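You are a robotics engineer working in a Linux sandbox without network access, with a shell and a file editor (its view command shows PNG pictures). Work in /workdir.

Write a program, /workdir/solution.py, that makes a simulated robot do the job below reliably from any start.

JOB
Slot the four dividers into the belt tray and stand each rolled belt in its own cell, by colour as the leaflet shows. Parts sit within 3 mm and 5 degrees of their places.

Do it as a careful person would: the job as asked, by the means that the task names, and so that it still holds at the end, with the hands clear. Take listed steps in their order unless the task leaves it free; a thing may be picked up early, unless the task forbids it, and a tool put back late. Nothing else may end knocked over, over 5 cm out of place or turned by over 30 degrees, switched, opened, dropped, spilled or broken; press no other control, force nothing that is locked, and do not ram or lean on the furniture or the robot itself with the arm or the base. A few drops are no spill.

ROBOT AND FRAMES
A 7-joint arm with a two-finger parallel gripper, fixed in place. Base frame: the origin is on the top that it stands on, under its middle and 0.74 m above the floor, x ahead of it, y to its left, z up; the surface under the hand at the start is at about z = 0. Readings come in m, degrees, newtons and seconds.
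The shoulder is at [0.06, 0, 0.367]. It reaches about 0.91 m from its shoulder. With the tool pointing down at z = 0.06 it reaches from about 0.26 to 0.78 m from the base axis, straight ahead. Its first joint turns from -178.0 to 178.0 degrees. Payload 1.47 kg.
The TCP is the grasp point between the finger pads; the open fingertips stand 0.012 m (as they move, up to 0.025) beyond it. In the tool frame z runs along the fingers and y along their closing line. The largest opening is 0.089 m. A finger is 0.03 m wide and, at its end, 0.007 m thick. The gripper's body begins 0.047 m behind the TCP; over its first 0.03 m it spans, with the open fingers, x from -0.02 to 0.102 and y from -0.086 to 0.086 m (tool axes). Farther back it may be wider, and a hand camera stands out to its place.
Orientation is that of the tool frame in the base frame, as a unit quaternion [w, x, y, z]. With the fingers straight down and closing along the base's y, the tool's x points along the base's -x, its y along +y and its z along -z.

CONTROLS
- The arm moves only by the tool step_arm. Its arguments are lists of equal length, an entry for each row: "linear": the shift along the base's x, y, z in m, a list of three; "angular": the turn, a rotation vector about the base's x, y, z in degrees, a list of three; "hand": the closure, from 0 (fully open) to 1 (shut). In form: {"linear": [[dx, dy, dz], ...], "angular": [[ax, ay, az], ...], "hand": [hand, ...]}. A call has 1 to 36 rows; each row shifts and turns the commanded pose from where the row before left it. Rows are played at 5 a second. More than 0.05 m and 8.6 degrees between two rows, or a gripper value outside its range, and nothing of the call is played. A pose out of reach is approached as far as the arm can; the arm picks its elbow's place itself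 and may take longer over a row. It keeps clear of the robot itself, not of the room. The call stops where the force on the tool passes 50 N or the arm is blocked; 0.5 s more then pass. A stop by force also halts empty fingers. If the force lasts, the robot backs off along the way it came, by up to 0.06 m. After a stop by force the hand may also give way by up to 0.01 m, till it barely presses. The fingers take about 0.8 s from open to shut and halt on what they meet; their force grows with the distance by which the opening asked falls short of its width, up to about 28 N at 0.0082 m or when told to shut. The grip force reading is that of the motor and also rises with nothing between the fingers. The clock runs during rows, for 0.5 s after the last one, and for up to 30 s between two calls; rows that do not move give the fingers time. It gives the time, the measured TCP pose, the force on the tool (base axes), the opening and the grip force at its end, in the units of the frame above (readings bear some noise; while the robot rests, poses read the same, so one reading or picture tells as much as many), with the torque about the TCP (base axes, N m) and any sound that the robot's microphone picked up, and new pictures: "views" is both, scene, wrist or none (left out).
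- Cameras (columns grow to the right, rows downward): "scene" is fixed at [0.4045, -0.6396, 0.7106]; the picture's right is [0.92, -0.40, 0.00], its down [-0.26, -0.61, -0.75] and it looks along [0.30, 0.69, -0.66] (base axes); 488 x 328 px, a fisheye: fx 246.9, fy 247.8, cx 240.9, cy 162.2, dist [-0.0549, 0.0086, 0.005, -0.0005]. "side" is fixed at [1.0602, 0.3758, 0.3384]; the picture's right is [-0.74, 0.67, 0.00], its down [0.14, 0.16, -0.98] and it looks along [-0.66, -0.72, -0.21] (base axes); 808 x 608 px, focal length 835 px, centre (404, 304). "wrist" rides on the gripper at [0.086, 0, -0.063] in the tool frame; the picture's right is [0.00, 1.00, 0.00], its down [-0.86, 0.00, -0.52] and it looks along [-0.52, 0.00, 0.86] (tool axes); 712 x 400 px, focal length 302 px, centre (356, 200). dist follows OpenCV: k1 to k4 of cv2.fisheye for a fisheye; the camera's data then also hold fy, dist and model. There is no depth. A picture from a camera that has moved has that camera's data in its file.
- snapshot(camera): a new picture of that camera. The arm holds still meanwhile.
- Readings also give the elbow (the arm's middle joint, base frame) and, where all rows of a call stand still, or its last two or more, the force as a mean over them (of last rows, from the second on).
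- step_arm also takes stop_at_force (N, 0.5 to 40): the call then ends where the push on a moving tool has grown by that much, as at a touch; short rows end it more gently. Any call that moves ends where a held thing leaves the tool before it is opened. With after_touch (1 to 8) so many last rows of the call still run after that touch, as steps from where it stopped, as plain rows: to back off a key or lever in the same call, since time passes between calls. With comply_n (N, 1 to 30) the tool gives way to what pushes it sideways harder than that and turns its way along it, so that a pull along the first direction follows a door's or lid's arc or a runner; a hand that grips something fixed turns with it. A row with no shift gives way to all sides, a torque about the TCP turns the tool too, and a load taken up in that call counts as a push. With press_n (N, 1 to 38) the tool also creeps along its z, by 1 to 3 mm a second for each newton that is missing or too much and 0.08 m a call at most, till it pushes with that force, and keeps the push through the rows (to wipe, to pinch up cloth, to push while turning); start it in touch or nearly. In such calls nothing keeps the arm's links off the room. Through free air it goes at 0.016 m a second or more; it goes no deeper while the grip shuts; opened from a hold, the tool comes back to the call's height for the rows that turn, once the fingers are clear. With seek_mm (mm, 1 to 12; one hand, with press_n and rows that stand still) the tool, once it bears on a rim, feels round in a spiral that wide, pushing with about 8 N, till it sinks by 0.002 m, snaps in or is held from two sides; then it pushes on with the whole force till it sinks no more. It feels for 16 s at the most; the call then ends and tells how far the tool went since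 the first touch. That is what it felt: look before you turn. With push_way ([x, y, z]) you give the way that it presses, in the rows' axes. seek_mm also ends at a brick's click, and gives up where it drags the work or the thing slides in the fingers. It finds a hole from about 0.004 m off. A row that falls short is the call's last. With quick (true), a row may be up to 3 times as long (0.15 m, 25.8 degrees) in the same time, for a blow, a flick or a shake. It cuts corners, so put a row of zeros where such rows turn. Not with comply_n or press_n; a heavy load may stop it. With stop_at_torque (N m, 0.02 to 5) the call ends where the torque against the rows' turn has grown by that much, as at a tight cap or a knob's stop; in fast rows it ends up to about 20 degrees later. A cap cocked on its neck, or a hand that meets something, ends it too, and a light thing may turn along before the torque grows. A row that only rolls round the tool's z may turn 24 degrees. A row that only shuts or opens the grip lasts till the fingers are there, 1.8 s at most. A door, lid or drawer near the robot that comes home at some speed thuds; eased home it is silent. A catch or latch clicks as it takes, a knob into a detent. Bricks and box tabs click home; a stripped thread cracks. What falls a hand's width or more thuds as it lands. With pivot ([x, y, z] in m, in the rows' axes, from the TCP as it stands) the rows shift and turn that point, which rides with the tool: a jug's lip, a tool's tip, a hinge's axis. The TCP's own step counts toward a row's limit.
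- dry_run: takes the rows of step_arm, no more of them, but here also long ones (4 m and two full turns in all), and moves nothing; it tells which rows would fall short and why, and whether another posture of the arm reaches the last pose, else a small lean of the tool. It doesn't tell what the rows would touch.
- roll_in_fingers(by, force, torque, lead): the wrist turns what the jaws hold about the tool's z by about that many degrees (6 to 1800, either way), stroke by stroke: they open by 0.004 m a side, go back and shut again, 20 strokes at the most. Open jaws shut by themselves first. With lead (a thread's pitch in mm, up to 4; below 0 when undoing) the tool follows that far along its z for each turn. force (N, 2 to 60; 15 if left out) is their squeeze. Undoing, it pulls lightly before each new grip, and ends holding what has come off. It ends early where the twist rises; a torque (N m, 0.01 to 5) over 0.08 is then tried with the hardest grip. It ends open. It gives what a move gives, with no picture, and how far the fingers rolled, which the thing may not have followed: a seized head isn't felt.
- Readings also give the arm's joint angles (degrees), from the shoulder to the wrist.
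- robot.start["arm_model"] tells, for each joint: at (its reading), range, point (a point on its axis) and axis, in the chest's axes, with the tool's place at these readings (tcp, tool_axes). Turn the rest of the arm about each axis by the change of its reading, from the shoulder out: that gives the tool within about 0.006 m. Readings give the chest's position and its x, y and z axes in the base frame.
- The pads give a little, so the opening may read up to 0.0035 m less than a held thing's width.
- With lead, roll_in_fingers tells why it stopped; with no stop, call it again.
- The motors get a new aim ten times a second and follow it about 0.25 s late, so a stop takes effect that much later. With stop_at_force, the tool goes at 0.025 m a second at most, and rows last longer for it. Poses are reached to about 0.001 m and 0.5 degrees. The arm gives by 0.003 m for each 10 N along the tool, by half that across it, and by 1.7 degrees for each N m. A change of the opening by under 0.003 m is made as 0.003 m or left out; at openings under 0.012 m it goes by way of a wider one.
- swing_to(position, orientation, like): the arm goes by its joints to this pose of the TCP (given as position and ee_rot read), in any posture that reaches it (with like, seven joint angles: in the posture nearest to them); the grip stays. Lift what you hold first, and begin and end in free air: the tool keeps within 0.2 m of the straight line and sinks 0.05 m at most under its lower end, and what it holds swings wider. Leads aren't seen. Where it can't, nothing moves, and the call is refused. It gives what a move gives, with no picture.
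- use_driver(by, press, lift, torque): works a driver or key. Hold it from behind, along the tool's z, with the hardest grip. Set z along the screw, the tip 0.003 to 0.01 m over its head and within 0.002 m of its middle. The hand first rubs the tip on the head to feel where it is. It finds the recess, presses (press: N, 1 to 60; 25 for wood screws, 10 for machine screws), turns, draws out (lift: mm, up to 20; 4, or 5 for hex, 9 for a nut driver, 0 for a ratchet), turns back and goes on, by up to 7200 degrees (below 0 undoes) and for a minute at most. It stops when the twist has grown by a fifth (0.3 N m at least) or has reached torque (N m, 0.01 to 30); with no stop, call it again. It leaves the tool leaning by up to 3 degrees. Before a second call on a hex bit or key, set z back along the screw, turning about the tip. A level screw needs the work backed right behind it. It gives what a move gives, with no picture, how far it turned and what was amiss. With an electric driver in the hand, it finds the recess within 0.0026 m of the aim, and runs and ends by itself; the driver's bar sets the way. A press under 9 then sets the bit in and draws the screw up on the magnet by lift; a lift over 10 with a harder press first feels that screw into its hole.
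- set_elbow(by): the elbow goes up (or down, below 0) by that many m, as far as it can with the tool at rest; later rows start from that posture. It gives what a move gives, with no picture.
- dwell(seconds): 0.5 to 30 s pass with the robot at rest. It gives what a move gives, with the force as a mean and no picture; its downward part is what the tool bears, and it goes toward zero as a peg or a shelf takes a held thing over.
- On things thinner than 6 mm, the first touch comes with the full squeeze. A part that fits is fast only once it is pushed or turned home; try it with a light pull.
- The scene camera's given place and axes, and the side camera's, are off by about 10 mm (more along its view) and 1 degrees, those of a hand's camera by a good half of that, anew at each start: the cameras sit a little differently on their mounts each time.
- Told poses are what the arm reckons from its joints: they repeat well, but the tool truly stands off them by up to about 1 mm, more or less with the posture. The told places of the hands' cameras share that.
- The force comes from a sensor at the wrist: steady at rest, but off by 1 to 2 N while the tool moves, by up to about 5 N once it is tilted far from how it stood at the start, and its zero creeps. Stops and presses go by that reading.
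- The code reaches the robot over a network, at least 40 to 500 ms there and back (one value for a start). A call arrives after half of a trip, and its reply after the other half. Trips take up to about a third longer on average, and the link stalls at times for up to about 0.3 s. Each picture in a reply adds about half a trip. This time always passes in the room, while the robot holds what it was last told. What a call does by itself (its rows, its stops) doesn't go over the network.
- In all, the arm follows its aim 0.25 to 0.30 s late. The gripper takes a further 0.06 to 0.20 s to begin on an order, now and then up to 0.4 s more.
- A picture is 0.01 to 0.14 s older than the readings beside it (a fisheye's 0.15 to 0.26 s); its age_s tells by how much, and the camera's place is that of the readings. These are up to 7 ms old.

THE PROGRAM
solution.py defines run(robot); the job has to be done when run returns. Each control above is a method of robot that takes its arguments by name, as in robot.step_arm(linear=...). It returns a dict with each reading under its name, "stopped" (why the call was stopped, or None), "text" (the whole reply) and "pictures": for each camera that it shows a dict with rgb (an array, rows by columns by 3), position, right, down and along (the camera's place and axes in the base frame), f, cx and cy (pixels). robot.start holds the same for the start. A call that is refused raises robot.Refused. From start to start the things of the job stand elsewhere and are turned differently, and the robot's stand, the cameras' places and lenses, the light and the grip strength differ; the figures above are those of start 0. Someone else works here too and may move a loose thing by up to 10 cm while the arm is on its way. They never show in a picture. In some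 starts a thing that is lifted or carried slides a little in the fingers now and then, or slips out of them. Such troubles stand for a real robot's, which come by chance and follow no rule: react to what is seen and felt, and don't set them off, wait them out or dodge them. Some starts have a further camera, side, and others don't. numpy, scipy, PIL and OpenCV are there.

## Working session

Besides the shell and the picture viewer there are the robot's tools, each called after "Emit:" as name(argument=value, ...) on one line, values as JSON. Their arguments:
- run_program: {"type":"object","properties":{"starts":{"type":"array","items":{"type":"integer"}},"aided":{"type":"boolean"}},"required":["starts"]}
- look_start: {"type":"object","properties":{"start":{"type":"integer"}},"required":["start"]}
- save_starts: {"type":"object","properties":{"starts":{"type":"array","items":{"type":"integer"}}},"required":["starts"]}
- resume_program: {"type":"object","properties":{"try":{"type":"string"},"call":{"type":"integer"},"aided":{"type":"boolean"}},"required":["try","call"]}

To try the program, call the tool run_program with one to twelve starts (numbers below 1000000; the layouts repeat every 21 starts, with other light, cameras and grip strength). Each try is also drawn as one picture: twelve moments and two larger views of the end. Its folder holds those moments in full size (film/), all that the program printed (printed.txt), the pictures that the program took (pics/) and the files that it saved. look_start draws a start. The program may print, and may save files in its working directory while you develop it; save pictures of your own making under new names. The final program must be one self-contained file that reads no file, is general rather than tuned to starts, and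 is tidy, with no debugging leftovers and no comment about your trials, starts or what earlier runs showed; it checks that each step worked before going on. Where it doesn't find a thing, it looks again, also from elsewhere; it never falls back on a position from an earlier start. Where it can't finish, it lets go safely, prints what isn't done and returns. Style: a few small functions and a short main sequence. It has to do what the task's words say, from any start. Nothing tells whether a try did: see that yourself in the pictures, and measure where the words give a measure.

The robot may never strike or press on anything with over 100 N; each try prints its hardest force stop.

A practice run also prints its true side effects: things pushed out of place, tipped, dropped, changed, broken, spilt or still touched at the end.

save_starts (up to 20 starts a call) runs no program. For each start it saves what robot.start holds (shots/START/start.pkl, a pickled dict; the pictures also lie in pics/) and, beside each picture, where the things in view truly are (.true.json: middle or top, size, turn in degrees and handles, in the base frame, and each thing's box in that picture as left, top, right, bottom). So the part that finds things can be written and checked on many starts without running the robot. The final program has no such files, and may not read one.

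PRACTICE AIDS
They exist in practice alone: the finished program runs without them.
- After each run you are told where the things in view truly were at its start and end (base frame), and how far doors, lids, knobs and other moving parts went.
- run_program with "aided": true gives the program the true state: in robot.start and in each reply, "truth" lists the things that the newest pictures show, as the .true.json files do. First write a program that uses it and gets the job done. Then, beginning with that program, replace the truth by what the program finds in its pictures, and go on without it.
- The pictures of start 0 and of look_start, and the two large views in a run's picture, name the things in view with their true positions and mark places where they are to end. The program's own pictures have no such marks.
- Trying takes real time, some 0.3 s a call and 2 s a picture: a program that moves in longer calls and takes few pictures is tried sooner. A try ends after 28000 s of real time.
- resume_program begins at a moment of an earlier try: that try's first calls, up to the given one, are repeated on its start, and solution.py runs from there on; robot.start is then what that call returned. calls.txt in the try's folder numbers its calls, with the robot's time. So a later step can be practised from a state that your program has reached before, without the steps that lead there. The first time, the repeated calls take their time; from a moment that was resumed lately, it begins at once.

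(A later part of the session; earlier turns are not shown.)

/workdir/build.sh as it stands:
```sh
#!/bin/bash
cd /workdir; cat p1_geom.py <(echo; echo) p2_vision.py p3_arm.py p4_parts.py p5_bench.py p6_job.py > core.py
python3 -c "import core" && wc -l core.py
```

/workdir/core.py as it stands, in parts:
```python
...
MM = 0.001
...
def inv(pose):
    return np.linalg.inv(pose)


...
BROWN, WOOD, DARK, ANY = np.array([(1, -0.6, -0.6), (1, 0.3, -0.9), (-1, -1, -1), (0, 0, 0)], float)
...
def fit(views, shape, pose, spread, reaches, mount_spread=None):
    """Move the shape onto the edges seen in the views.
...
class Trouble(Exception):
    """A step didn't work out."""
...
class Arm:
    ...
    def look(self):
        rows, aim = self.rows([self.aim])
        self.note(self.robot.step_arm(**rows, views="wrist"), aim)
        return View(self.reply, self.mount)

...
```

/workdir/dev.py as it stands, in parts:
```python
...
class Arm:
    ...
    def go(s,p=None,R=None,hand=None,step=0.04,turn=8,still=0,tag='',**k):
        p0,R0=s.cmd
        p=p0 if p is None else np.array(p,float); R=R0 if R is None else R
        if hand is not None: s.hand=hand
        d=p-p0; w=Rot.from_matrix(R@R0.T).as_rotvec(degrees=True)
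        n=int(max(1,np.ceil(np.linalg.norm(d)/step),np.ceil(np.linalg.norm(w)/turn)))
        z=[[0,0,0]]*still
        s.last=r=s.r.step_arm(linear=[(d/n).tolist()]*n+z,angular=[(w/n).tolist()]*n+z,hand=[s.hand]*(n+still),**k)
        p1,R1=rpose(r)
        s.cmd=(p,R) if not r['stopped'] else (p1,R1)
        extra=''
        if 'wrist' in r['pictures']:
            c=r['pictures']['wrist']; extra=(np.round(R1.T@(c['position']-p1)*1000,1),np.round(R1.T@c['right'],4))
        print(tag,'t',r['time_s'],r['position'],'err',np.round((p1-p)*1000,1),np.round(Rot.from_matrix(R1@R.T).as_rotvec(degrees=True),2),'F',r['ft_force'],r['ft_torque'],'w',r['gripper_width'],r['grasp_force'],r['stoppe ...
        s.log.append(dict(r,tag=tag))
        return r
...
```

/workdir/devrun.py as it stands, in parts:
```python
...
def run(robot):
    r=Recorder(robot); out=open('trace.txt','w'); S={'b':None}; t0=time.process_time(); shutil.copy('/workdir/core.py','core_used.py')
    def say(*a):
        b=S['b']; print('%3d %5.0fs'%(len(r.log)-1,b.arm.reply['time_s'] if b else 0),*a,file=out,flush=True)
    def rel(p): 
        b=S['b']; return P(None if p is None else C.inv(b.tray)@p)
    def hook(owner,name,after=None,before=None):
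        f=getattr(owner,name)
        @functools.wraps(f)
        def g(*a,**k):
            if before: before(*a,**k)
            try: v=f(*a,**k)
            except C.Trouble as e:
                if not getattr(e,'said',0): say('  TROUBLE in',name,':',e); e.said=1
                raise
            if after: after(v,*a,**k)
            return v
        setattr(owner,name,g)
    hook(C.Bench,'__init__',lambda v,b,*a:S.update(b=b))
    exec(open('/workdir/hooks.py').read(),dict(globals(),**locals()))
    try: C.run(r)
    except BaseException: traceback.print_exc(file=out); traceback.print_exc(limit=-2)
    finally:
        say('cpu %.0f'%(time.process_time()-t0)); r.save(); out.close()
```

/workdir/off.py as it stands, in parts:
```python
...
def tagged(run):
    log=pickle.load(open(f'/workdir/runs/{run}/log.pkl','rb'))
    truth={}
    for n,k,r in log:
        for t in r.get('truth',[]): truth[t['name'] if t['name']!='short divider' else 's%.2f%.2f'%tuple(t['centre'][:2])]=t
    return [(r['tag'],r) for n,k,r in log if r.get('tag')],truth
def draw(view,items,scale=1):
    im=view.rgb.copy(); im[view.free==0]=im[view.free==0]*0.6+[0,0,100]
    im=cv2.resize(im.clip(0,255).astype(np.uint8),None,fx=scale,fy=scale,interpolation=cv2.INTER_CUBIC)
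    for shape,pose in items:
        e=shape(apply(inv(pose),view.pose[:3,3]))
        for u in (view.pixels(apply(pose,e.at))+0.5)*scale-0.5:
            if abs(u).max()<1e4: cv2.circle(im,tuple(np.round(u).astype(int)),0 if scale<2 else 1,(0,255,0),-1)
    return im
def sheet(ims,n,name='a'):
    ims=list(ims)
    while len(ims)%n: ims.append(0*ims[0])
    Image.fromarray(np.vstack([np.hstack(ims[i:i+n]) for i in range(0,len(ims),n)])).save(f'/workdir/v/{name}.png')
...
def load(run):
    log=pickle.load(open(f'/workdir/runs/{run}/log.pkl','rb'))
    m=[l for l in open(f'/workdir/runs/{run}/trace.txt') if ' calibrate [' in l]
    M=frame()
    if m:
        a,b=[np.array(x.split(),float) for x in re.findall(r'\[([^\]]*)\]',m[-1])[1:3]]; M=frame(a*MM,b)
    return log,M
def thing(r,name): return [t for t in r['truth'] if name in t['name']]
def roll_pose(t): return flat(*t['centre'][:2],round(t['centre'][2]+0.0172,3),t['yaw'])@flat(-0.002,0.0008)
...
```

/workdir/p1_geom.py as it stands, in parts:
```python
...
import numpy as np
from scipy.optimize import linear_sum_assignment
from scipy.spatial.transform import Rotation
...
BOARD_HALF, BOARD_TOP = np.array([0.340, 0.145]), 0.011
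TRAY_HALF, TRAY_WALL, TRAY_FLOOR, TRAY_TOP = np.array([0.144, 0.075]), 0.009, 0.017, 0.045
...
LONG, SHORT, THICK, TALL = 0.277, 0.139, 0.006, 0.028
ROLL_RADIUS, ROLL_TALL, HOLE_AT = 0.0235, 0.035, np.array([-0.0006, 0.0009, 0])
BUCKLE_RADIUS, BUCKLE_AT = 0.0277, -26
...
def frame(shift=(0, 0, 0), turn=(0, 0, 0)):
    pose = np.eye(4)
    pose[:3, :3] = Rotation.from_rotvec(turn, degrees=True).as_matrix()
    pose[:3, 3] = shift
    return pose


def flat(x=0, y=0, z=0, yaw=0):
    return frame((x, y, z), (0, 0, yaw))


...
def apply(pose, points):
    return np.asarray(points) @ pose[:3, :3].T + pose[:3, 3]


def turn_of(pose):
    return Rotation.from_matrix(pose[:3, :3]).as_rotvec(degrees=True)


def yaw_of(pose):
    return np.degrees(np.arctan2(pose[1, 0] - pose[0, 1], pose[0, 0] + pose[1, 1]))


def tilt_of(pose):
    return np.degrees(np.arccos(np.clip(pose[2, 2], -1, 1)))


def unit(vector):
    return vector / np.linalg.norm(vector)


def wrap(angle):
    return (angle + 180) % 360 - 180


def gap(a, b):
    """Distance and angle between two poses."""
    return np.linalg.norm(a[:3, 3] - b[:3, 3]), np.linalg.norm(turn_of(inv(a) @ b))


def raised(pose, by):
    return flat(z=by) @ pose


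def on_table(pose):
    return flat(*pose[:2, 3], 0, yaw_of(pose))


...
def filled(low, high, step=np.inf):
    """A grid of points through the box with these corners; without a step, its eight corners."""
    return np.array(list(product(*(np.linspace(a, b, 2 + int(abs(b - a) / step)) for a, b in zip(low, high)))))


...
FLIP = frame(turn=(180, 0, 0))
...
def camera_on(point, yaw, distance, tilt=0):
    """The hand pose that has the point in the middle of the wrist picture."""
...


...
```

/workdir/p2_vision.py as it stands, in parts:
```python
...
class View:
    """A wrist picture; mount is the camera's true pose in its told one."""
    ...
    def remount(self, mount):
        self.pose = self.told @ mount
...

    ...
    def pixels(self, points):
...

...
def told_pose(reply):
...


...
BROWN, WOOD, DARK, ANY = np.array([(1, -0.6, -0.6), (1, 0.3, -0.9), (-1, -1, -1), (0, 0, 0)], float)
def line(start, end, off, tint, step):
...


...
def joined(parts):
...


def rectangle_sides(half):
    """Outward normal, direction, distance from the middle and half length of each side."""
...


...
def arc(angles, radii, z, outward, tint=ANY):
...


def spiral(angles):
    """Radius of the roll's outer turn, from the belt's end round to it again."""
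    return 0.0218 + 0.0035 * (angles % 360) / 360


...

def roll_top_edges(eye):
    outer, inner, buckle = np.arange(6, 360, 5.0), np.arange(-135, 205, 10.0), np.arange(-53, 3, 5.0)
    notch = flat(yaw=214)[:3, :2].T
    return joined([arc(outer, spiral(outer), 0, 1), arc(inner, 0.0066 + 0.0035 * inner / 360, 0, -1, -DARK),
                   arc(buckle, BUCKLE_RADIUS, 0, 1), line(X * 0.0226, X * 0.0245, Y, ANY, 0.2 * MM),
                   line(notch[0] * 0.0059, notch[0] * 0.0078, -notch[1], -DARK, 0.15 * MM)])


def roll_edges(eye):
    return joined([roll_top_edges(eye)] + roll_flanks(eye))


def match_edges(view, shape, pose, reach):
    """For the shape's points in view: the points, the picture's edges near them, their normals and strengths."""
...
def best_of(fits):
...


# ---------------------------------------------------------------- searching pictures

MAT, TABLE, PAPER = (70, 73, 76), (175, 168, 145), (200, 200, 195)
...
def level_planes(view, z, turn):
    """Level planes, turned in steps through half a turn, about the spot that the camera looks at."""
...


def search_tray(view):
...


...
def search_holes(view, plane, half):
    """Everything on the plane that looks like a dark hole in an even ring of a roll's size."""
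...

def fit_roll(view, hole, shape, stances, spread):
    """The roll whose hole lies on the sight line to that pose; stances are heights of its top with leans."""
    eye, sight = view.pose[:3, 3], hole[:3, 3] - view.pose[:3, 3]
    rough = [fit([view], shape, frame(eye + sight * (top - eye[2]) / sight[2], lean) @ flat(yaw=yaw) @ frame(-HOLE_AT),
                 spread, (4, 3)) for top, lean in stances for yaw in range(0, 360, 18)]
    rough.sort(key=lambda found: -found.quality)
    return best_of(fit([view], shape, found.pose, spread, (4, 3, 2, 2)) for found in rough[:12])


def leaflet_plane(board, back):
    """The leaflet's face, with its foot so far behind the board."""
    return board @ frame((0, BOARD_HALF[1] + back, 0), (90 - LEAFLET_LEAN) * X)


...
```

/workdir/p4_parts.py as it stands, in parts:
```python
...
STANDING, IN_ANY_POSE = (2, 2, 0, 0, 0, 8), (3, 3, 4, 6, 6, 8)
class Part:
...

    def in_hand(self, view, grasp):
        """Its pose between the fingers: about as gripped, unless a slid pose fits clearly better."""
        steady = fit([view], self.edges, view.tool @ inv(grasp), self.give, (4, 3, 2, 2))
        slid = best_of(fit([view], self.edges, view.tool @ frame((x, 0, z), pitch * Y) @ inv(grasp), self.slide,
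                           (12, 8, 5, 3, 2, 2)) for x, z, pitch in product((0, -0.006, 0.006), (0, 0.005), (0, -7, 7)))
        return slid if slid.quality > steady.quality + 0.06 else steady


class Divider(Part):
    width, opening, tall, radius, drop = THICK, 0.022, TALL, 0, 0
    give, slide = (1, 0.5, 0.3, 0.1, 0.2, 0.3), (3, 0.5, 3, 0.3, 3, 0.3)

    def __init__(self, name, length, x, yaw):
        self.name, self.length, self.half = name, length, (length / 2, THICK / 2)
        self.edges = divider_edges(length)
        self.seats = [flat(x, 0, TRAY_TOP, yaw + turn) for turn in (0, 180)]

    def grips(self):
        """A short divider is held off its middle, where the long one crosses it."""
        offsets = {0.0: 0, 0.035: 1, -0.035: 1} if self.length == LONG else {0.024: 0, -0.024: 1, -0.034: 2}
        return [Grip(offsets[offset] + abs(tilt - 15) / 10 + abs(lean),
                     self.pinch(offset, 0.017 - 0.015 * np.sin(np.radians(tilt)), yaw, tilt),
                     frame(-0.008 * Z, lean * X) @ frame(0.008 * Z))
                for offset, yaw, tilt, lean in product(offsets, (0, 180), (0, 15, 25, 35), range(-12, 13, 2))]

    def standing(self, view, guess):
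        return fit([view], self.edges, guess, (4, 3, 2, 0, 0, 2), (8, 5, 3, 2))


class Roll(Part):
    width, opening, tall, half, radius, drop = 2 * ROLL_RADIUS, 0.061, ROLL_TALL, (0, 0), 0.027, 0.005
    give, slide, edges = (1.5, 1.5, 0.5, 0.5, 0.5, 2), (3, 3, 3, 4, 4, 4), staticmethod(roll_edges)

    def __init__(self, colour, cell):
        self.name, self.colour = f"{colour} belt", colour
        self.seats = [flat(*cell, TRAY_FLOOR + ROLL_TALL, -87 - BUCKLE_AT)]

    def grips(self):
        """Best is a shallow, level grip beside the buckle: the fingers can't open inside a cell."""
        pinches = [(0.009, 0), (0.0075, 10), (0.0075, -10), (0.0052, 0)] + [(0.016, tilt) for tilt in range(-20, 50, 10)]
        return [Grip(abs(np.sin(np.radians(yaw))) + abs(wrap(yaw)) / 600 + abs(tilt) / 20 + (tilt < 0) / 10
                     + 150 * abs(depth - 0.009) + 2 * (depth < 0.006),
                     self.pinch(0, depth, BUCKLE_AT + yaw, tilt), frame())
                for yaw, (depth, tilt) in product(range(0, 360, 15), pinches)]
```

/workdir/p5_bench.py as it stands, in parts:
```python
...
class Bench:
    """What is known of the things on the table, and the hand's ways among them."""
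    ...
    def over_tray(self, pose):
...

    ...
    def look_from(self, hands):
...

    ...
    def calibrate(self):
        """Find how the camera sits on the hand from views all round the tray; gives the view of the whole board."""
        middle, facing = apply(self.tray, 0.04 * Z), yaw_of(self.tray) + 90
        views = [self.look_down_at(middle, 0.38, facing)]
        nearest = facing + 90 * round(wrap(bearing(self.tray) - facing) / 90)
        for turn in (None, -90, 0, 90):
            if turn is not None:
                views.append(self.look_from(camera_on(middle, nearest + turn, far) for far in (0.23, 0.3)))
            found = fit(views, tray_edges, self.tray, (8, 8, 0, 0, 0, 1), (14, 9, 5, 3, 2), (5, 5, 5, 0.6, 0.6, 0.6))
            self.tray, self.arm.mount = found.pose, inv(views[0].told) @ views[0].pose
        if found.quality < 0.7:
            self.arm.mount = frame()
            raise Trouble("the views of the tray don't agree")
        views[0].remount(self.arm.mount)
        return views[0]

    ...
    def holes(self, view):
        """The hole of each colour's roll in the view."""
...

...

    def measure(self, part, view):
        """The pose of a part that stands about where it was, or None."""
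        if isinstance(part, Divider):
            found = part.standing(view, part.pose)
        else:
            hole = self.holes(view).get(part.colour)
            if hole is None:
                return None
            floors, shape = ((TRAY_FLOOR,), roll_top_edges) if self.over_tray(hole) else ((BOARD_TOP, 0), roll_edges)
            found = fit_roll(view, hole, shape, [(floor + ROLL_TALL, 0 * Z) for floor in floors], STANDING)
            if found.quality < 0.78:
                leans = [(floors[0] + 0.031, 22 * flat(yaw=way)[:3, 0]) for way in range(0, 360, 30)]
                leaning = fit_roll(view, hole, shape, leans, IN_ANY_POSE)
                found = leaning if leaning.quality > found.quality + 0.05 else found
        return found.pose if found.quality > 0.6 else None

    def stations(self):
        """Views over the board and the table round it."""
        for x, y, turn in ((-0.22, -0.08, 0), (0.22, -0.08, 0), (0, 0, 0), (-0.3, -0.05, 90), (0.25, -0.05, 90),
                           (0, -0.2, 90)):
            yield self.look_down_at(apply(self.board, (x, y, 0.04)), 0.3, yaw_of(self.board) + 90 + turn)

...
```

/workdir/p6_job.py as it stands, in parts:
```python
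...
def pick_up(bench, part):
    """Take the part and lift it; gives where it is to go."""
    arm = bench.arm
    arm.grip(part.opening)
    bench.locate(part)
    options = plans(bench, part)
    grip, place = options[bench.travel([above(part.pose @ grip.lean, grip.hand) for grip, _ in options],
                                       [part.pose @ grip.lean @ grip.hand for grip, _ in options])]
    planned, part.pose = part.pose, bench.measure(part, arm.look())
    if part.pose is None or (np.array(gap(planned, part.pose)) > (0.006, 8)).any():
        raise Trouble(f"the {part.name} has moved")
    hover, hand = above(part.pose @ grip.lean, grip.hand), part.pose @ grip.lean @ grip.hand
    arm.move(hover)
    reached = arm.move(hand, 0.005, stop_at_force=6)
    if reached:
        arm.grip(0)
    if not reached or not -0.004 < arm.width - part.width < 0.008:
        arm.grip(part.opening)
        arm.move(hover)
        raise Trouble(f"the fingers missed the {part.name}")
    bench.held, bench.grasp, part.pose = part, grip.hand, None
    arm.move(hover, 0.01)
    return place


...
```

View /workdir/v/a.png

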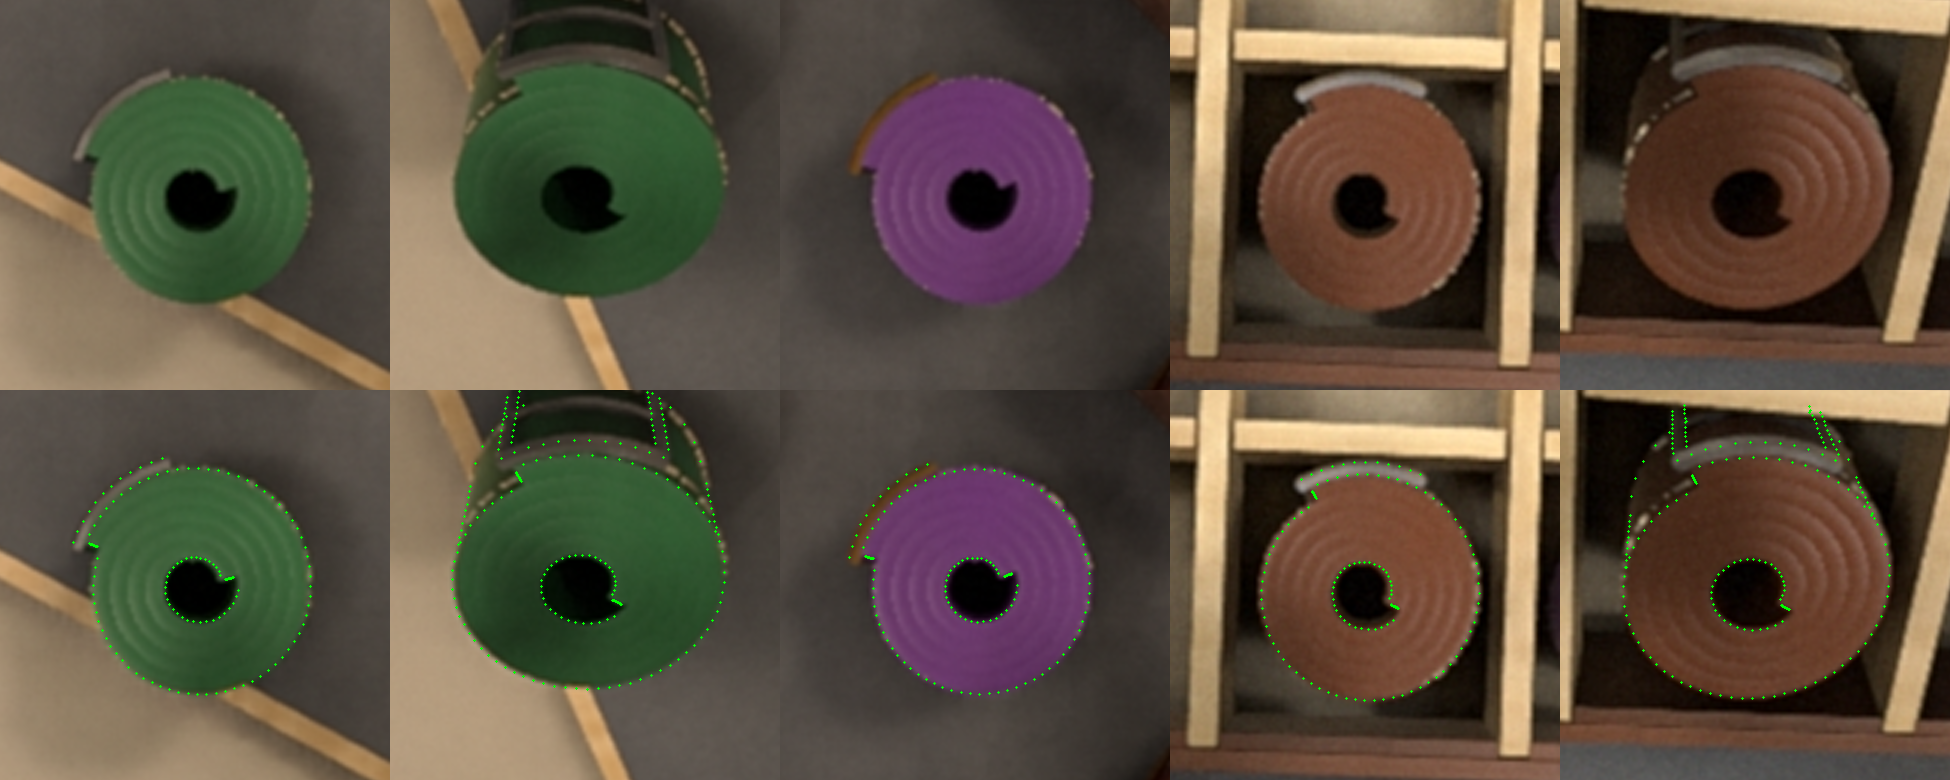

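```bash
cd /workdir && cat > mkset.py <<'E'
from off import *
S=[]
for run in sys.argv[1:]:
    log,M=load(run); last=None
    for i,(n,k,r) in enumerate(log):
        if i<24 or not r.get('pictures') or 'truth' not in r: continue
        v=View(r,M); tr=thing(r,'tray')
        keep=[]
        for t in thing(r,'roll'):
            p=roll_pose(t); c=apply(inv(v.pose),p[:3,3]); u=v.pixels(p[:3,3])
            if np.linalg.norm(c)<0.27 and 50<u[0]<660 and 45<u[1]<355 and v.free[int(u[1]),int(u[0])] and t['centre'][2]<0.04: keep.append(t)
        if keep:
            rr={k:r[k] for k in ('position','gripper_width','truth')}; rr['pictures']={'wrist':r['pictures']['wrist']}
            S.append((run,i,rr,M,keep))
pickle.dump(S,open('rollset.pkl','wb')); print(len(S),sum(len(s[4]) for s in S))
E
python3 mkset.py 010_start1 011_start2 011_start3 011_start5
cat > t11.py <<'E'
from off import *
S=pickle.load(open('rollset.pkl','rb'))
res={}
def full(eye):
    ends=[line(flat(yaw=a)[:3,0]*0.0258,flat(yaw=a)[:3,0]*0.0274,flat(yaw=a)[:3,1]*s,ANY,0.2*MM) for a,s in((-55.8,-1),(3.8,1))]
    return joined([roll_top_edges(eye)]+ends)
N=len(full(Z).at); R=[[] for _ in range(N)]; RO=[[] for _ in range(N)]; zs=[]; yaws=[]
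E0=full(Z)
for run,i,r,M,keep in S[::2]:
    v=View(r,M)
    for t in keep:
        if t['tilt']>1: continue
        p=roll_pose(t); p[2,3]=0.052 if t['centre'][2]>0.032 else 0.046
        f=fit([v],full,p,(1,1,0,0,0,.5),(4,3,2,2))
        g=fit([v],full,f.pose,(1,1,5,0,0,3),(3,2,2)); zs.append((g.pose[2,3]-p[2,3])*1000); yaws.append(wrap(yaw_of(g.pose)-t['yaw']))
        eye=apply(inv(f.pose),v.pose[:3,3]); ob=np.degrees(np.arccos(eye[2]/np.linalg.norm(eye)))
        at,found,normal,w=match_edges(v,full,f.pose,3)
        for a,u,nn,ww in zip(at,found,normal,w):
            k=np.argmin(np.linalg.norm(E0.at-a,axis=1)); p0=v.pixels(apply(f.pose,a)); p1=v.pixels(apply(f.pose,a+E0.off[k]*MM))
            if ww>0.5: (R if ob<15 else RO)[k].append(((u-p0)@nn)/((p1-p0)@nn))
print('z',np.percentile(zs,[5,25,50,75,95]),'yaw',np.percentile(yaws,[5,25,50,75,95]),len(zs))
for name,RR in(('top',R),('obl',RO)):
    m=np.array([np.median(x) if x else np.nan for x in RR]); print(name,len(RR[10]))
    print(' outer',m[:71:3]);print(' inner',m[71:105:2]);print(' buckle',m[105:117]);print(' rest',m[117::2])
E
python3 t11.py
```

```text
138 291
z [-0.39  0.1   0.36  0.67  1.98] yaw [-0.78  0.08  0.42  0.7   1.16] 143
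top 28
 outer [ 0.51  0.45  0.17  0.24  0.12  0.13  0.05 -0.02 -0.    0.03 -0.03  0.07  0.25  0.22  0.39  0.4   0.43  0.27  0.3   0.37  0.55  0.31  0.17  0.25]
 inner [ 0.75  0.77  0.66  0.52  0.36  0.25  0.13  0.08  0.09 -0.01  0.03  0.01  0.02  0.15  0.25  0.3   0.36]
 buckle [ 0.04 -0.11 -0.22 -0.24 -0.04 -0.09 -0.01 -0.12 -0.12  0.13  0.09  0.02]
 rest [ 0.06  0.07  0.09  0.09  0.13  0.11  0.11  0.09  0.05  0.   -0.03 -0.08  0.24  0.24  0.22  0.19  0.54  0.55  0.53  0.55]
obl 110
 outer [0.21 0.14 0.09 0.08 0.03 0.07 0.06 0.05 0.06 0.02 0.04 0.06 0.03 0.08 0.08 0.09 0.13 0.21 0.27 0.3  0.21 0.14 0.14 0.16]
 inner [0.29 0.32 0.26 0.21 0.17 0.14 0.12 0.11 0.07 0.06 0.1  0.14 0.2  0.21 0.24 0.23 0.19]
 buckle [-0.3  -0.32 -0.25 -0.3  -0.33 -0.33 -0.26 -0.27 -0.27 -0.21 -0.36 -0.32]
 rest [ 0.1   0.12  0.12  0.13  0.13 -0.   -0.    0.01 -0.01 -0.02 -0.06 -0.12  0.21  0.28  0.26  0.26  0.42  0.46  0.45  0.43]
```

```bash
cd /workdir && python3 - <<'E'
s=open('p2_vision.py').read()
a=s.index('def roll_top_edges'); b=s.index('def roll_edges')
s=s[:a]+'''def roll_top_edges(eye):
    outer, inner, buckle = np.arange(6, 360, 5.0), np.arange(-135, 205, 10.0), np.arange(-53, 3, 5.0)
    ends = [(0, 0.0226, 0.0245, 1, ANY), (214, 0.0059, 0.0078, -1, -DARK),
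            (-56.3, 0.0258, 0.0274, -1, ANY), (4.8, 0.0258, 0.0274, 1, ANY)]
    return joined([arc(outer, spiral(outer), 0, 1), arc(inner, 0.0063 + 0.0037 * inner / 360, 0, -1, -DARK),
                   arc(buckle, BUCKLE_RADIUS, 0.3 * MM, 1)]
                  + [line(heading(angle) * start, heading(angle) * end, heading(angle + 90 * side), tint, 0.2 * MM)
                     for angle, start, end, side, tint in ends])


'''+s[b:]
s=s.replace("return 0.0218 + 0.0035 * (angles % 360) / 360","return 0.0219 + 0.0036 * (angles % 360) / 360")
a=s.index('def fit_roll'); b=s.index('def leaflet_plane')
s=s[:a]+'''def fit_roll(view, hole, shape, stances, spread):
    """The roll whose hole lies on the sight line to that pose; stances are heights of its top with leans."""
    eye, sight = view.pose[:3, 3], hole[:3, 3] - view.pose[:3, 3]
    reaches = np.array([4, 3, 2, 2]) * max(1, 0.19 / np.linalg.norm(sight))
    rough = [fit([view], shape, frame(eye + sight * (top - eye[2]) / sight[2], lean) @ flat(yaw=yaw) @ frame(-HOLE_AT),
                 spread, reaches[:2]) for top, lean in stances for yaw in range(0, 360, 10)]
    rough.sort(key=lambda found: -found.quality)
    return best_of(fit([view], shape, found.pose, spread, reaches) for found in rough[:8])


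'''+s[b:]
open('p2_vision.py','w').write(s)
s=open('p1_geom.py').read()
s=s.replace('''def unit(vector):''','''def heading(yaw):
    return np.array([np.cos(np.radians(yaw)), np.sin(np.radians(yaw)), 0])


def unit(vector):''')
open('p1_geom.py','w').write(s)
s=open('p5_bench.py').read()
a=s.index('    def measure'); b=s.index('    def stations')
s=s[:a]+'''    def floors(self, pose):
        """The heights of what a part at about this place may stand on."""
        return (TRAY_FLOOR,) if self.over_tray(pose) else (BOARD_TOP, 0)

    def measure_roll(self, view, hole):
        """A roll stands upright, or leans off the board's edge."""
        shape = roll_top_edges if self.over_tray(hole) else roll_edges
        found = fit_roll(view, hole, shape, [(floor + ROLL_TALL, 0 * Z) for floor in self.floors(hole)], STANDING)
        local = apply(inv(self.board), hole[:3, 3])
        leans = [(0.041, 21 * self.board[:3, :3] @ np.cross(Z, n)) for n, _, d, _ in rectangle_sides(BOARD_HALF)
                 if -0.02 < local @ n - d < 0.045]
        leaning = fit_roll(view, hole, shape, leans, IN_ANY_POSE)
        return leaning if leaning.quality > found.quality and tilt_of(leaning.pose) > 12 else found

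    def measure(self, part, view):
        """The pose of a part that stands about where it was, or None."""
        if isinstance(part, Divider):
            found = best_of(part.standing(view, raised(on_table(part.pose), floor + TALL))
                            for floor in self.floors(part.pose))
        else:
            hole = self.holes(view).get(part.colour)
            found = best_of([] if hole is None else [self.measure_roll(view, hole)])
        return found.pose if found.quality > 0.55 else None

'''+s[b:]
open('p5_bench.py','w').write(s)
s=open('p4_parts.py').read()
s=s.replace("(4, 3, 2, 0, 0, 2), (8, 5, 3, 2))","(4, 3, 0, 0, 0, 2), (8, 5, 3, 2))")
open('p4_parts.py','w').write(s)
E
./build.sh
cat > t12.py <<'E'
from off import *
S=pickle.load(open('rollset.pkl','rb'))
out=[]; t0=time.time()
class A: pass
for run,i,r,M,keep in S[int(sys.argv[1])::2]:
    v=View(r,M); b=Bench(A())
    log0=None
    T={t['name']:t for t in r['truth']}
    if 'belt tray' not in T or 'belt board' not in T:
        T.update(TT[run]) if run in globals().get('TT',{}) else None
    TT=globals().get('TT',{}); TT.setdefault(run,{}).update({k:T[k] for k in('belt tray','belt board') if k in T})
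    if 'belt tray' not in T or 'belt board' not in T: continue
    b.tray,b.board=(flat(*T[k]['centre'][:2],0,T[k]['yaw']) for k in('belt tray','belt board'))
    H=search_holes(v,level_planes(v,0.046,180)[0],min(.55,2*v.pose[2,3]))
    for t in keep:
        p=roll_pose(t); dist=np.linalg.norm(p[:3,3]-v.pose[:3,3]); ob=np.degrees(np.arccos((v.pose[2,3]-p[2,3])/dist))
        if ob>48: continue
        h=[h for h in H if np.linalg.norm((h.pose-p)[:2,3])<0.02]
        if not h: print(run,i,t['name'][:5],'no hole d%.2f ob%.0f tilt'%(dist,ob),t['tilt']); continue
        f=b.measure_roll(v,h[0].pose); c=apply(f.pose,(0.002,-0.0008,-0.0175))
        e=np.r_[(c-t['centre'])*1000,wrap(yaw_of(f.pose)-t['yaw']),tilt_of(f.pose)-t['tilt'],f.quality]; out.append(e)
        if abs(e[:2]).max()>1.6 or abs(e[3])>2.5 or abs(e[4])>3 or f.quality<0.6 or t['tilt']>2: print(run,i,t['name'][:5],'d%.2f ob%.0f tilt'%(dist,ob),t['tilt'],'z',t['centre'][2],e)
print(len(out),np.percentile(out,[2,50,98],axis=0),time.time()-t0)
E
python3 t12.py 0 > o0.txt & python3 t12.py 1; wait; cat o0.txt
```

```text
1133 core.py
010_start1 496 red b d0.19 ob46 tilt 0 z 0.029 [ 0.22 -0.45 -0.5   4.01  0.    0.74]
011_start2 111 blue  d0.24 ob36 tilt 0 z 0.029 [-0.1  -1.71 -0.5   0.26  0.    0.84]
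011_start2 243 red b no hole d0.21 ob26 tilt 0
011_start2 273 brown no hole d0.15 ob20 tilt 19
011_start2 302 brown d0.15 ob19 tilt 19 z 0.025 [ 0.01 -0.08 -0.99 -1.41  0.07  0.83]
011_start2 406 green d0.16 ob35 tilt 0 z 0.029 [-0.78  0.49 -0.5   5.38  0.    0.62]
011_start2 424 green d0.16 ob35 tilt 0 z 0.029 [-0.22  0.96 -0.5  -4.79  0.    0.63]
011_start2 433 green d0.16 ob35 tilt 0 z 0.029 [ 0.05  1.04 -0.5  -7.02  0.    0.63]
011_start2 442 green d0.16 ob35 tilt 0 z 0.029 [-0.22  0.74 -0.5  -4.7   0.    0.64]
011_start3 195 brown d0.20 ob2 tilt 25 z 0.026 [ 0.23  0.11 -0.87  0.71 -0.37  0.83]
118 [[-0.96 -1.15 -0.5  -3.78  0.    0.64]
 [-0.02 -0.28 -0.5   0.15  0.    0.85]
 [ 1.1   0.9  -0.5   1.41  0.    0.96]] 42.81799292564392
010_start1 557 green d0.19 ob45 tilt 0 z 0.029 [-0.   -0.75 -0.5  -8.49  0.    0.73]
011_start2 238 green d0.18 ob42 tilt 0 z 0.029 [-0.24  1.26 -0.5  23.85  0.    0.6 ]
011_start2 266 brown d0.20 ob1 tilt 19 z 0.025 [-0.    0.02 -3.19 -0.88 -1.48  0.76]
011_start2 295 brown d0.19 ob2 tilt 19 z 0.025 [-0.17  0.   -2.96 -1.24 -1.12  0.76]
011_start3 176 purpl d0.16 ob35 tilt 0 z 0.029 [ 0.37  0.5  -0.5  -4.2   0.    0.74]
011_start3 307 green d0.16 ob35 tilt 0 z 0.035 [ 0.74 -0.35 -0.5   2.63  0.    0.81]
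011_start5 179 green d0.19 ob46 tilt 0 z 0.029 [-0.57 -0.21 -0.5  -3.16  0.    0.69]
011_start5 179 white d0.16 ob37 tilt 0 z 0.029 [-0.51 -0.44 -0.5   3.79  0.    0.72]
113 [[-1.03 -1.06 -0.5  -2.71  0.    0.7 ]
 [-0.   -0.27 -0.5   0.16  0.    0.86]
 [ 1.3   0.71 -0.5   2.3   0.    0.94]] 44.47111797332764
```

```bash
cd /workdir && cat > t13.py <<'E'
from off import *
log,M=load('011_start4')
idx=[i for i,(n,k,r) in enumerate(log[:18]) if r.get('pictures') and i]; print(idx)
V=[View(log[i][2],frame()) for i in idx]
T=flat(0.255,0.42,0,-90)
f=search_tray(V[0]); print(f.pose[:3,3],f.quality)
tray=on_table(f.pose); ims=[draw(V[0],[(tray_edges,T)])]
for n in range(1,5):
    vs=V[1:n+1]
    if n>1: vs[-1].remount(mount)
    f=fit(vs,tray_edges,tray,(8,8,0,0,0,1),(14,9,5,3,2),(5,5,5,.6,.6,.6)); tray=f.pose; mount=inv(vs[0].told)@vs[0].pose
    print(tray[:3,3]*1000,yaw_of(tray),f.quality,mount[:3,3]*1000,turn_of(mount))
ims+=[draw(v,[(tray_edges,tray)]) for v in V[1:]]
sheet(ims,2)
E
python3 t13.py
```

```text
[2, 5, 8, 12, 17]
[0.26 0.43 0.  ] 0.8831243198338032
[261.74 429.83   0.  ] 89.64919793054156 0.9116988274797453 [-1.66  1.54  2.87] [-0.49 -0.16 -0.04]
[256.88 428.49   0.  ] 90.07573591482435 0.9110741823532646 [-2.22  5.14  2.93] [-0.69  0.1  -0.49]
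[255.78 428.36   0.  ] 90.23061392168229 0.7567217856949183 [-1.97  5.95  3.31] [-0.73  0.09 -0.62]
[256.17 427.96   0.  ] 90.19329454048454 0.6811236718244528 [-1.66  5.72  3.14] [-0.7   0.11 -0.59]
```

View /workdir/v/a.png

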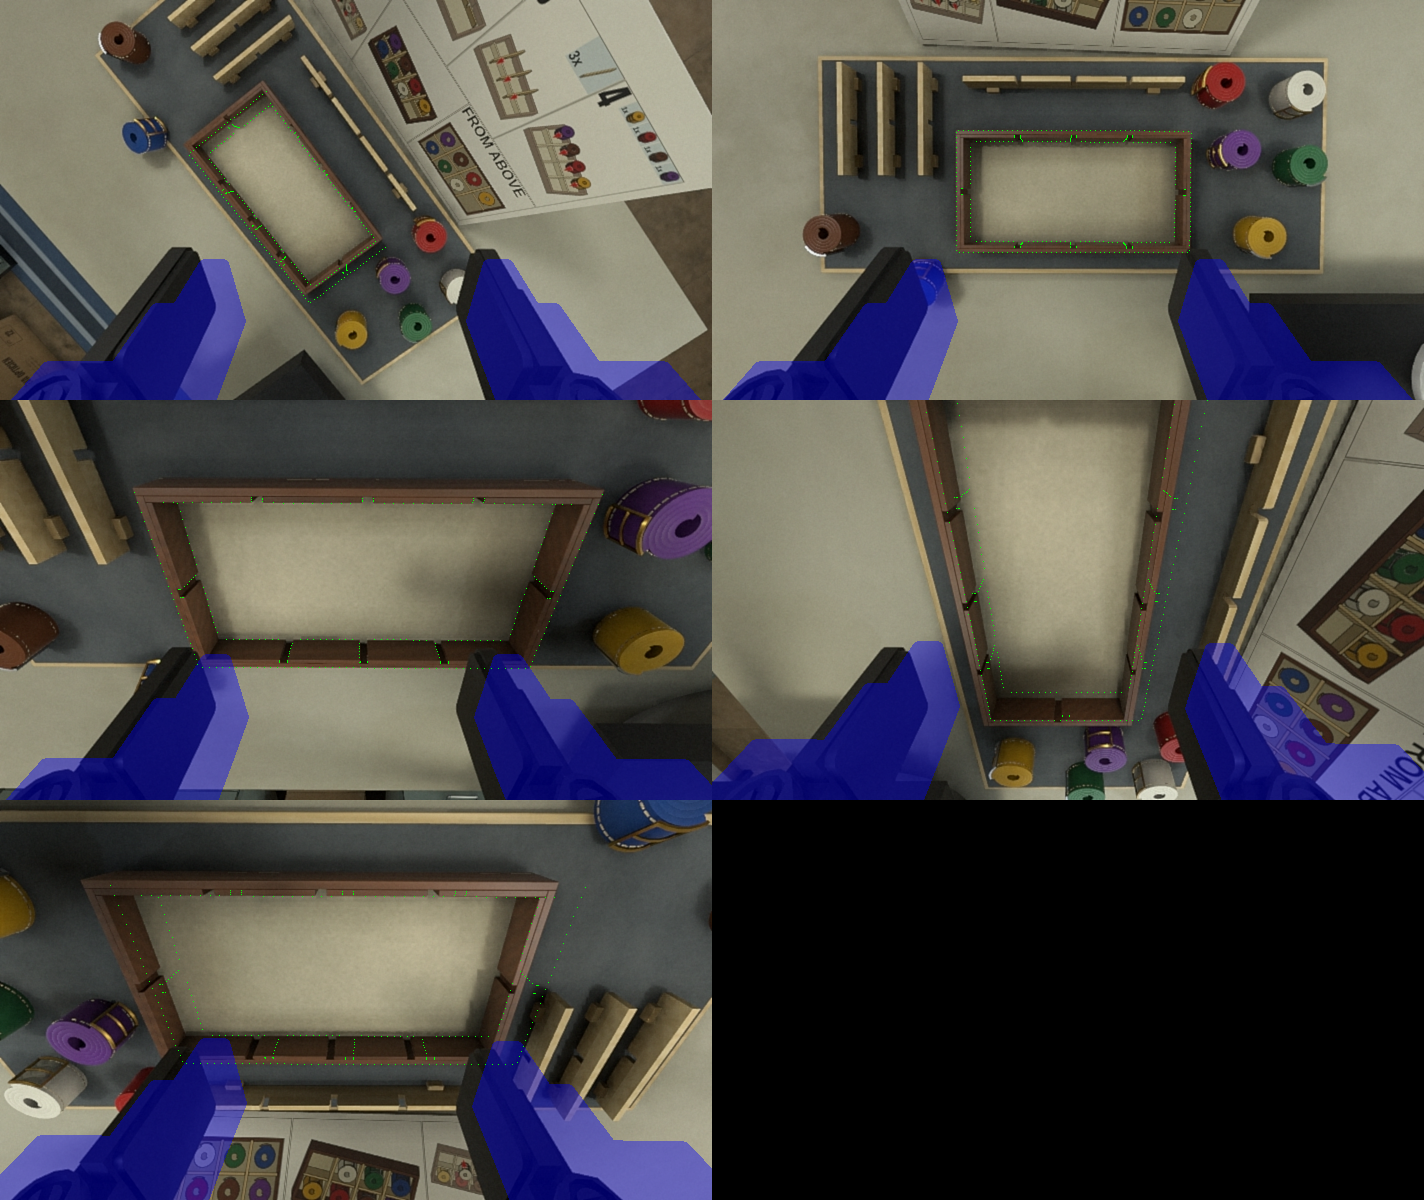

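```bash
cd /workdir && python3 - <<'E'
s=open('p2_vision.py').read()
s=s.replace('''# ---------------------------------------------------------------- searching pictures
''','''def fit_mount(views, tray):
    """Fit the tray in each view alone, then the camera's mount on which all views agree; gives the tray."""
    corners = filled((*-TRAY_HALF, TRAY_FLOOR), (*TRAY_HALF, TRAY_TOP))
    starts = [tray @ flat(x, y) for x, y in product(np.linspace(-0.028, 0.028, 5), repeat=2)]
    seen = [inv(view.pose) @ best_of(fit([view], tray_edges, start, (8, 8, 8, 1, 1, 2), (14, 9, 5, 3, 2))
                                     for start in starts).pose for view in views]

    def poses(p):
        return frame(p[:3] * 0.006, p[3:6] * 0.6), tray @ flat(p[6] * 0.02, p[7] * 0.02, 0, p[8])

    def misses(p):
        mount, placed = poses(p)
        return np.r_[p, np.ravel([apply(view.told @ mount @ pose, corners) - apply(placed, corners)
                                  for view, pose in zip(views, seen)]) / 0.002]

    mount, placed = poses(least_squares(misses, np.zeros(9), loss="soft_l1").x)
    for view in views:
        view.remount(mount)
    return fit(views, tray_edges, placed, (3, 3, 0, 0, 0, 1), (9, 5, 3, 2, 2), (3, 3, 3, 0.6, 0.6, 0.6))


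# ---------------------------------------------------------------- searching pictures
''')
open('p2_vision.py','w').write(s)
s=open('p1_geom.py').read()
s=s.replace("import linear_sum_assignment","import least_squares, linear_sum_assignment")
open('p1_geom.py','w').write(s)
s=open('p5_bench.py').read()
a=s.index("        for turn in (None, -90, 0, 90):"); b=s.index("        views[0].remount")
s=s[:a]+'''        views += [self.look_from(camera_on(middle, nearest + turn, far) for far in (0.23, 0.3)) for turn in (-90, 0, 90)]
        found = fit_mount(views, self.tray)
        if found.quality < 0.7:
            raise Trouble("the views of the tray don't agree")
        self.tray, self.arm.mount = found.pose, inv(views[0].told) @ views[0].pose
'''+s[b:]
open('p5_bench.py','w').write(s)
s=open('p4_parts.py').read()
s=s.replace('''    def in_hand(self''','''    def near(self, view, guess):
        """Its pose if it stands within some millimetres of the guess."""
        return fit([view], self.edges, guess, self.shift, (8, 5, 3, 2, 2))

    def in_hand(self''')
a=s.index('\n    def standing'); b=s.index('\n\nclass Roll')
s=s[:a]+s[b:]
s=s.replace("    give, slide = (1, 0.5, 0.3, 0.1, 0.2, 0.3), (3, 0.5, 3, 0.3, 3, 0.3)","    shift, give, slide = (4, 3, 0, 0, 0, 2), (1, 0.5, 0.3, 0.1, 0.2, 0.3), (3, 0.5, 3, 0.3, 3, 0.3)")
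s=s.replace("    give, slide, edges = (1.5, 1.5, 0.5, 0.5, 0.5, 2), (3, 3, 3, 4, 4, 4), staticmethod(roll_edges)","    shift, give, slide = (2, 2, 0.5, 0.5, 0.5, 0.3), (1.5, 1.5, 0.5, 0.5, 0.5, 1), (3, 3, 3, 4, 4, 3)\n    edges = staticmethod(roll_edges)")
open('p4_parts.py','w').write(s)
s=open('p5_bench.py').read()
s=s.replace(".standing(view",".near(view")
open('p5_bench.py','w').write(s)
s=open('p6_job.py').read()
s=s.replace('''    planned, part.pose = part.pose, bench.measure(part, arm.look())
    if part.pose is None or (np.array(gap(planned, part.pose)) > (0.006, 8)).any():
        raise Trouble(f"the {part.name} has moved")
''','''    found = part.near(arm.look(), part.pose)
    if found.quality < 0.45:
        raise Trouble(f"the {part.name} has moved")
    part.pose = found.pose
''')
open('p6_job.py','w').write(s)
s=open('hooks.py').read()
s+='''hook(C,'put_home')
def _n(v,p,view,guess):
    if sys._getframe(2).f_code.co_name=='pick_up': d=C.inv(guess)@v.pose; say('  hover d',d[:3,3]*1000,C.turn_of(d),'q%.2f'%v.quality)
hook(C.Part,'near',_n)
'''
open('hooks.py','w').write(s)
E
./build.sh
cat > t13.py <<'E'
from off import *
for run in ('011_start4','011_start2','011_start3','011_start5','010_start1'):
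    log,M=load(run)
    idx=[i for i,(n,k,r) in enumerate(log[:24]) if r.get('pictures') and i][:5]
    V=[View(log[i][2],frame()) for i in idx]
    t=time.time(); f=fit_mount(V[1:],on_table(search_tray(V[0]).pose)); mount=inv(V[1].told)@V[1].pose
    print(f.pose[:3,3]*1000,yaw_of(f.pose),f.quality,mount[:3,3]*1000,turn_of(mount),'| old',M[:3,3]*1000,turn_of(M),time.time()-t)
E
python3 t13.py
cat > slides.py <<'E'
"""Prints what the truth did while held, and moves of things that were not held."""
from off import *
for run in sys.argv[1:]:
    log,M=load(run); prev={}; held=None; print('==',run)
    for i,(n,k,r) in enumerate(log):
        if 'truth' not in r or 'position' not in r: continue
        tool=told_pose(r); w=r['gripper_width']; closed=r.get('grasp_force',0)>5 and w>0.003
        things=[t for t in r['truth'] if 'roll' in t['name'] or 'divider' in t['name']]
        if closed and things:
            t=min(things,key=lambda t:np.linalg.norm(t['centre']-tool[:3,3]))
            s=np.r_[apply(inv(tool),t['centre'])*1000,wrap(t['yaw']-yaw_of(tool@FLIP)),t['tilt']]
            if held is None: held=s; name=t['name']
            elif abs(s-held)[:3].max()>1.7 or abs(wrap(s-held)[3:]).max()>1.6:
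                print(' %d %.0fs'%(i,r['time_s']),name,'->',t['name'][:6],'d',s-held,'z %.3f'%tool[2,3],'w',w); held=s
        else:
            if held is not None and k.get('hand',[0])[-1]==1: print(' %d %.0fs'%(i,r['time_s']),name,'LOST',r.get('stopped'),r['text'][-120:].replace('\n',' '))
            held=None
        for t in r['truth']:
            nm=t['name']
            if nm=='short divider': continue
            c=np.array(t['centre'])
            if nm in prev and np.linalg.norm(c-prev[nm])>0.005 and not (np.linalg.norm(c-tool[:3,3])<0.05) and np.linalg.norm(prev[nm]-ptool)>0.05: print(' %d %.0fs'%(i,r['time_s']),'MOVED',nm,(c-prev[nm])*1000,'hand %.0f mm away'%(1000*np.linalg.norm(prev[nm]-tool[:3,3])),t['tilt'])
            prev[nm]=c
        ptool=tool[:3,3]
E
python3 slides.py 011_start2 011_start3 011_start5 | cut -c1-150 | head -50
```

```text
1154 core.py
[256.14 419.5    0.  ] 90.10025423309725 0.9148620889098502 [6.82 5.73 3.22] [-0.7  0.1 -0.5] | old [0. 0. 0.] [0. 0. 0.] 3.215451955795288
[ 419.31 -255.47    0.  ] -0.205102441499587 0.9084130090056627 [ 0.14 -3.5  -1.08] [-0.84 -0.25  0.32] | old [ 0.15 -3.52 -1.08] [-0.84 -0.25  0.33] 3.2775232791900635
[477.43 116.82   0.  ] 45.17850140793463 0.9237069329678161 [ 2.47 -4.33 -7.71] [-0.18 -0.07 -0.13] | old [ 2.47 -4.34 -7.71] [-0.18 -0.07 -0.13] 3.2499618530273438
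[255.02 419.56   0.  ] 89.68785714626928 0.8996543927602624 [ 0.39 -3.07 -3.93] [0.04 0.45 0.24] | old [ 0.36 -3.07 -3.93] [0.04 0.45 0.22] 3.1360185146331787
[254.98 369.62   0.  ] 90.03521032648793 0.9405438188785078 [ 2.84 -1.02 -2.14] [-0.2   0.06  0.49] | old [ 2.85 -1.02 -2.14] [-0.2   0.06  0.51] 3.225078821182251
== 011_start2
 98 172s short divider -> short  d [ 0.06  0.32 -1.61  0.16  3.  ] z 0.083 w 0.006
 103 182s short divider -> short  d [ 0.76 -0.38 -0.75  0.   -4.  ] z 0.056 w 0.006
 190 314s short divider -> long d d [ -0.15   0.51   0.08 -90.25  -1.  ] z 0.056 w 0.006
 311 528s brown belt roll -> brown  d [  0.72   0.95   0.06  -1.09 -18.  ] z 0.116 w 0.0467
 392 673s white belt roll -> white  d [1.71 0.98 0.73 0.63 1.  ] z 0.104 w 0.0461
== 011_start3
 39 77s long divider -> long d d [  0.18   0.22   0.03 359.87   2.  ] z 0.083 w 0.0061
 41 82s long divider -> long d d [ 0.37 -0.2   0.06  0.04 -2.  ] z 0.056 w 0.0061
 129 209s short divider -> long d d [  -0.04   -0.25   -0.18 -270.11   -1.  ] z 0.057 w 0.0061
 208 331s brown belt roll -> brown  d [  0.64  -0.39  -0.5    1.23 -23.  ] z 0.116 w 0.0464
== 011_start5
 123 210s short divider -> short  d [-0.62  0.28 -0.34 -0.82 -4.  ] z 0.107 w 0.0061
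 130 222s short divider -> long d d [  0.73   0.44   0.56 -89.88   0.  ] z 0.058 w 0.0061
```

```bash
cd /workdir && awk '$1>=87 && $1<=104' runs/011_start2/trace.txt | cut -c1-150; echo; awk '$1>=28 && $1<=42' runs/011_start3/trace.txt | cut -c1-150; python3 - <<'E'
from off import *
for run,rg,nm in (('011_start2',range(91,104),'short'),('011_start3',range(33,42),'long')):
    log,M=load(run)
    for i in rg:
        n,k,r=log[i]
        if 'position' in r and 'truth' in r:
            tool=told_pose(r); t=min(thing(r,nm),key=lambda t:np.linalg.norm(t['centre']-tool[:3,3]))
            print(i,tool[:3,3]*1000,turn_of(flat(yaw=-yaw_of(tool@FLIP))@tool@FLIP)[:2],t['centre'],t['tilt'],t.get('foot_top_z'))
E
```

```text
 87   156s   measure left short divider [-241.4 90.1 40.3 y-90.0 t0.0] q0.87
 89   159s     play True 6 dz -0.7 [-0.2, 0.5, 0.1] [-0.06, 0.01, 0.0] 
 91   163s   picked w 0.006 [0.0, 0.5, -0.2] [-9.8, 61.2, -27.9, 70.5, 14.3, 45.6, 57.7]
 97   170s   in_hand d [-3.9   0.04  4.37] [ 0.   -6.52 -0.02] q0.80
 97   170s   tray True [418.6 -255.2 0.2 y179.8 t0.0] q0.84
101   176s   settle [ 0.02 -0.72 -0.1 ]
102   178s     play True 3 dz -0.3 [-0.3, 1.1, -0.2] [-0.16, 0.0, 0.01] 
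103   182s     play False 8 dz 5.6 [-0.4, 0.4, 0.8] [-0.06, 0.01, 0.02] stopped in row 14: the force on the tool changed b

 30    65s   measure long divider [0.9 140.0 39.1 y180.0 t0.0] q0.88
 32    69s     play True 6 dz -0.2 [0.6, 0.2, 0.2] [-0.03, 0.07, 0.0] 
 34    72s   picked w 0.0061 [0.6, 0.1, -0.2] [-29.8, 30.0, 27.3, 128.3, -5.2, 15.4, -46.8]
 38    76s   in_hand d [1.89 0.13 3.09] [0.   2.3  0.06] q0.65
 38    76s   tray True [477.5 116.5 -0.1 y-134.8 t0.0] q0.90
 39    77s   settle [ 0.03 -0.08  0.24]
 40    79s     play True 3 dz -0.5 [0.6, -0.1, -0.3] [0.02, 0.05, 0.02] 
 41    82s     play False 8 dz 6.2 [-0.7, 0.0, 4.3] [0.12, -0.07, 0.04] stopped in row 13: the force on the tool changed b
 42    84s     play False 8 dz 6.1 [0.8, 0.9, 1.0] [-0.11, 0.15, -0.04] stopped in row 4: the force on the tool changed by
91 [ 659.1 -363.3  101.6] [  0.4  -15.37] [0.66, -0.345, 0.076] 0 [0.062, 0.09]
92 [ 658.8 -363.2  179.7] [  0.32 -15.44] [0.659, -0.345, 0.154] 0 [0.14, 0.168]
93 [ 659.  -363.5  179.9] [  0.42 -15.37] [0.66, -0.346, 0.154] 0 [0.14, 0.168]
94 [ 659.2 -363.2  179.9] [  0.42 -15.37] [0.66, -0.345, 0.154] 0 [0.14, 0.169]
96 [ 487.  -271.9  105.5] [  0.42 -15.37] [0.488, -0.254, 0.08] 0 [0.066, 0.094]
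97 [ 487.1 -272.   105.7] [  0.42 -15.37] [0.488, -0.254, 0.08] 0 [0.066, 0.094]
98 [ 486.9 -268.5   83. ] [  0.34 -21.68] [0.487, -0.253, 0.057] 4 [0.038, 0.076]
99 [ 487.7 -267.7   83.6] [  0.42 -21.6 ] [0.488, -0.253, 0.057] 4 [0.039, 0.076]
100 [ 487.7 -267.8   83.9] [  0.34 -21.68] [0.488, -0.253, 0.058] 4 [0.039, 0.076]
101 [ 487.6 -269.    83.3] [  0.34 -21.68] [0.488, -0.254, 0.057] 4 [0.039, 0.076]
102 [ 487.7 -269.    78.1] [  0.34 -21.68] [0.488, -0.254, 0.052] 4 [0.033, 0.071]
103 [ 487.5 -269.1   56. ] [  0.42 -21.6 ] [0.488, -0.254, 0.031] 0 [0.017, 0.045]
33 [571.5  12.8  50. ] [  0.25 -15.03] [0.576, 0.018, 0.025] 0 [0.011, 0.039]
34 [571.2  12.8 100. ] [  0.25 -15.03] [0.576, 0.018, 0.075] 0 [0.061, 0.089]
35 [570.6  13.  179.6] [  0.25 -15.03] [0.575, 0.018, 0.155] 0 [0.141, 0.169]
37 [472.7 112.4 105.4] [  0.25 -15.03] [0.477, 0.118, 0.08] 0 [0.066, 0.094]
38 [472.8 112.4 105.7] [  0.25 -15.03] [0.477, 0.118, 0.081] 0 [0.067, 0.095]
39 [471.5 110.2  82.7] [  0.08 -17.22] [0.477, 0.116, 0.058] 2 [0.039, 0.077]
40 [471.4 110.4  77. ] [  0.03 -17.33] [0.477, 0.116, 0.052] 2 [0.033, 0.071]
41 [471.5 109.9  55.7] [  0.11 -16.85] [0.477, 0.116, 0.031] 0 [0.017, 0.045]
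```

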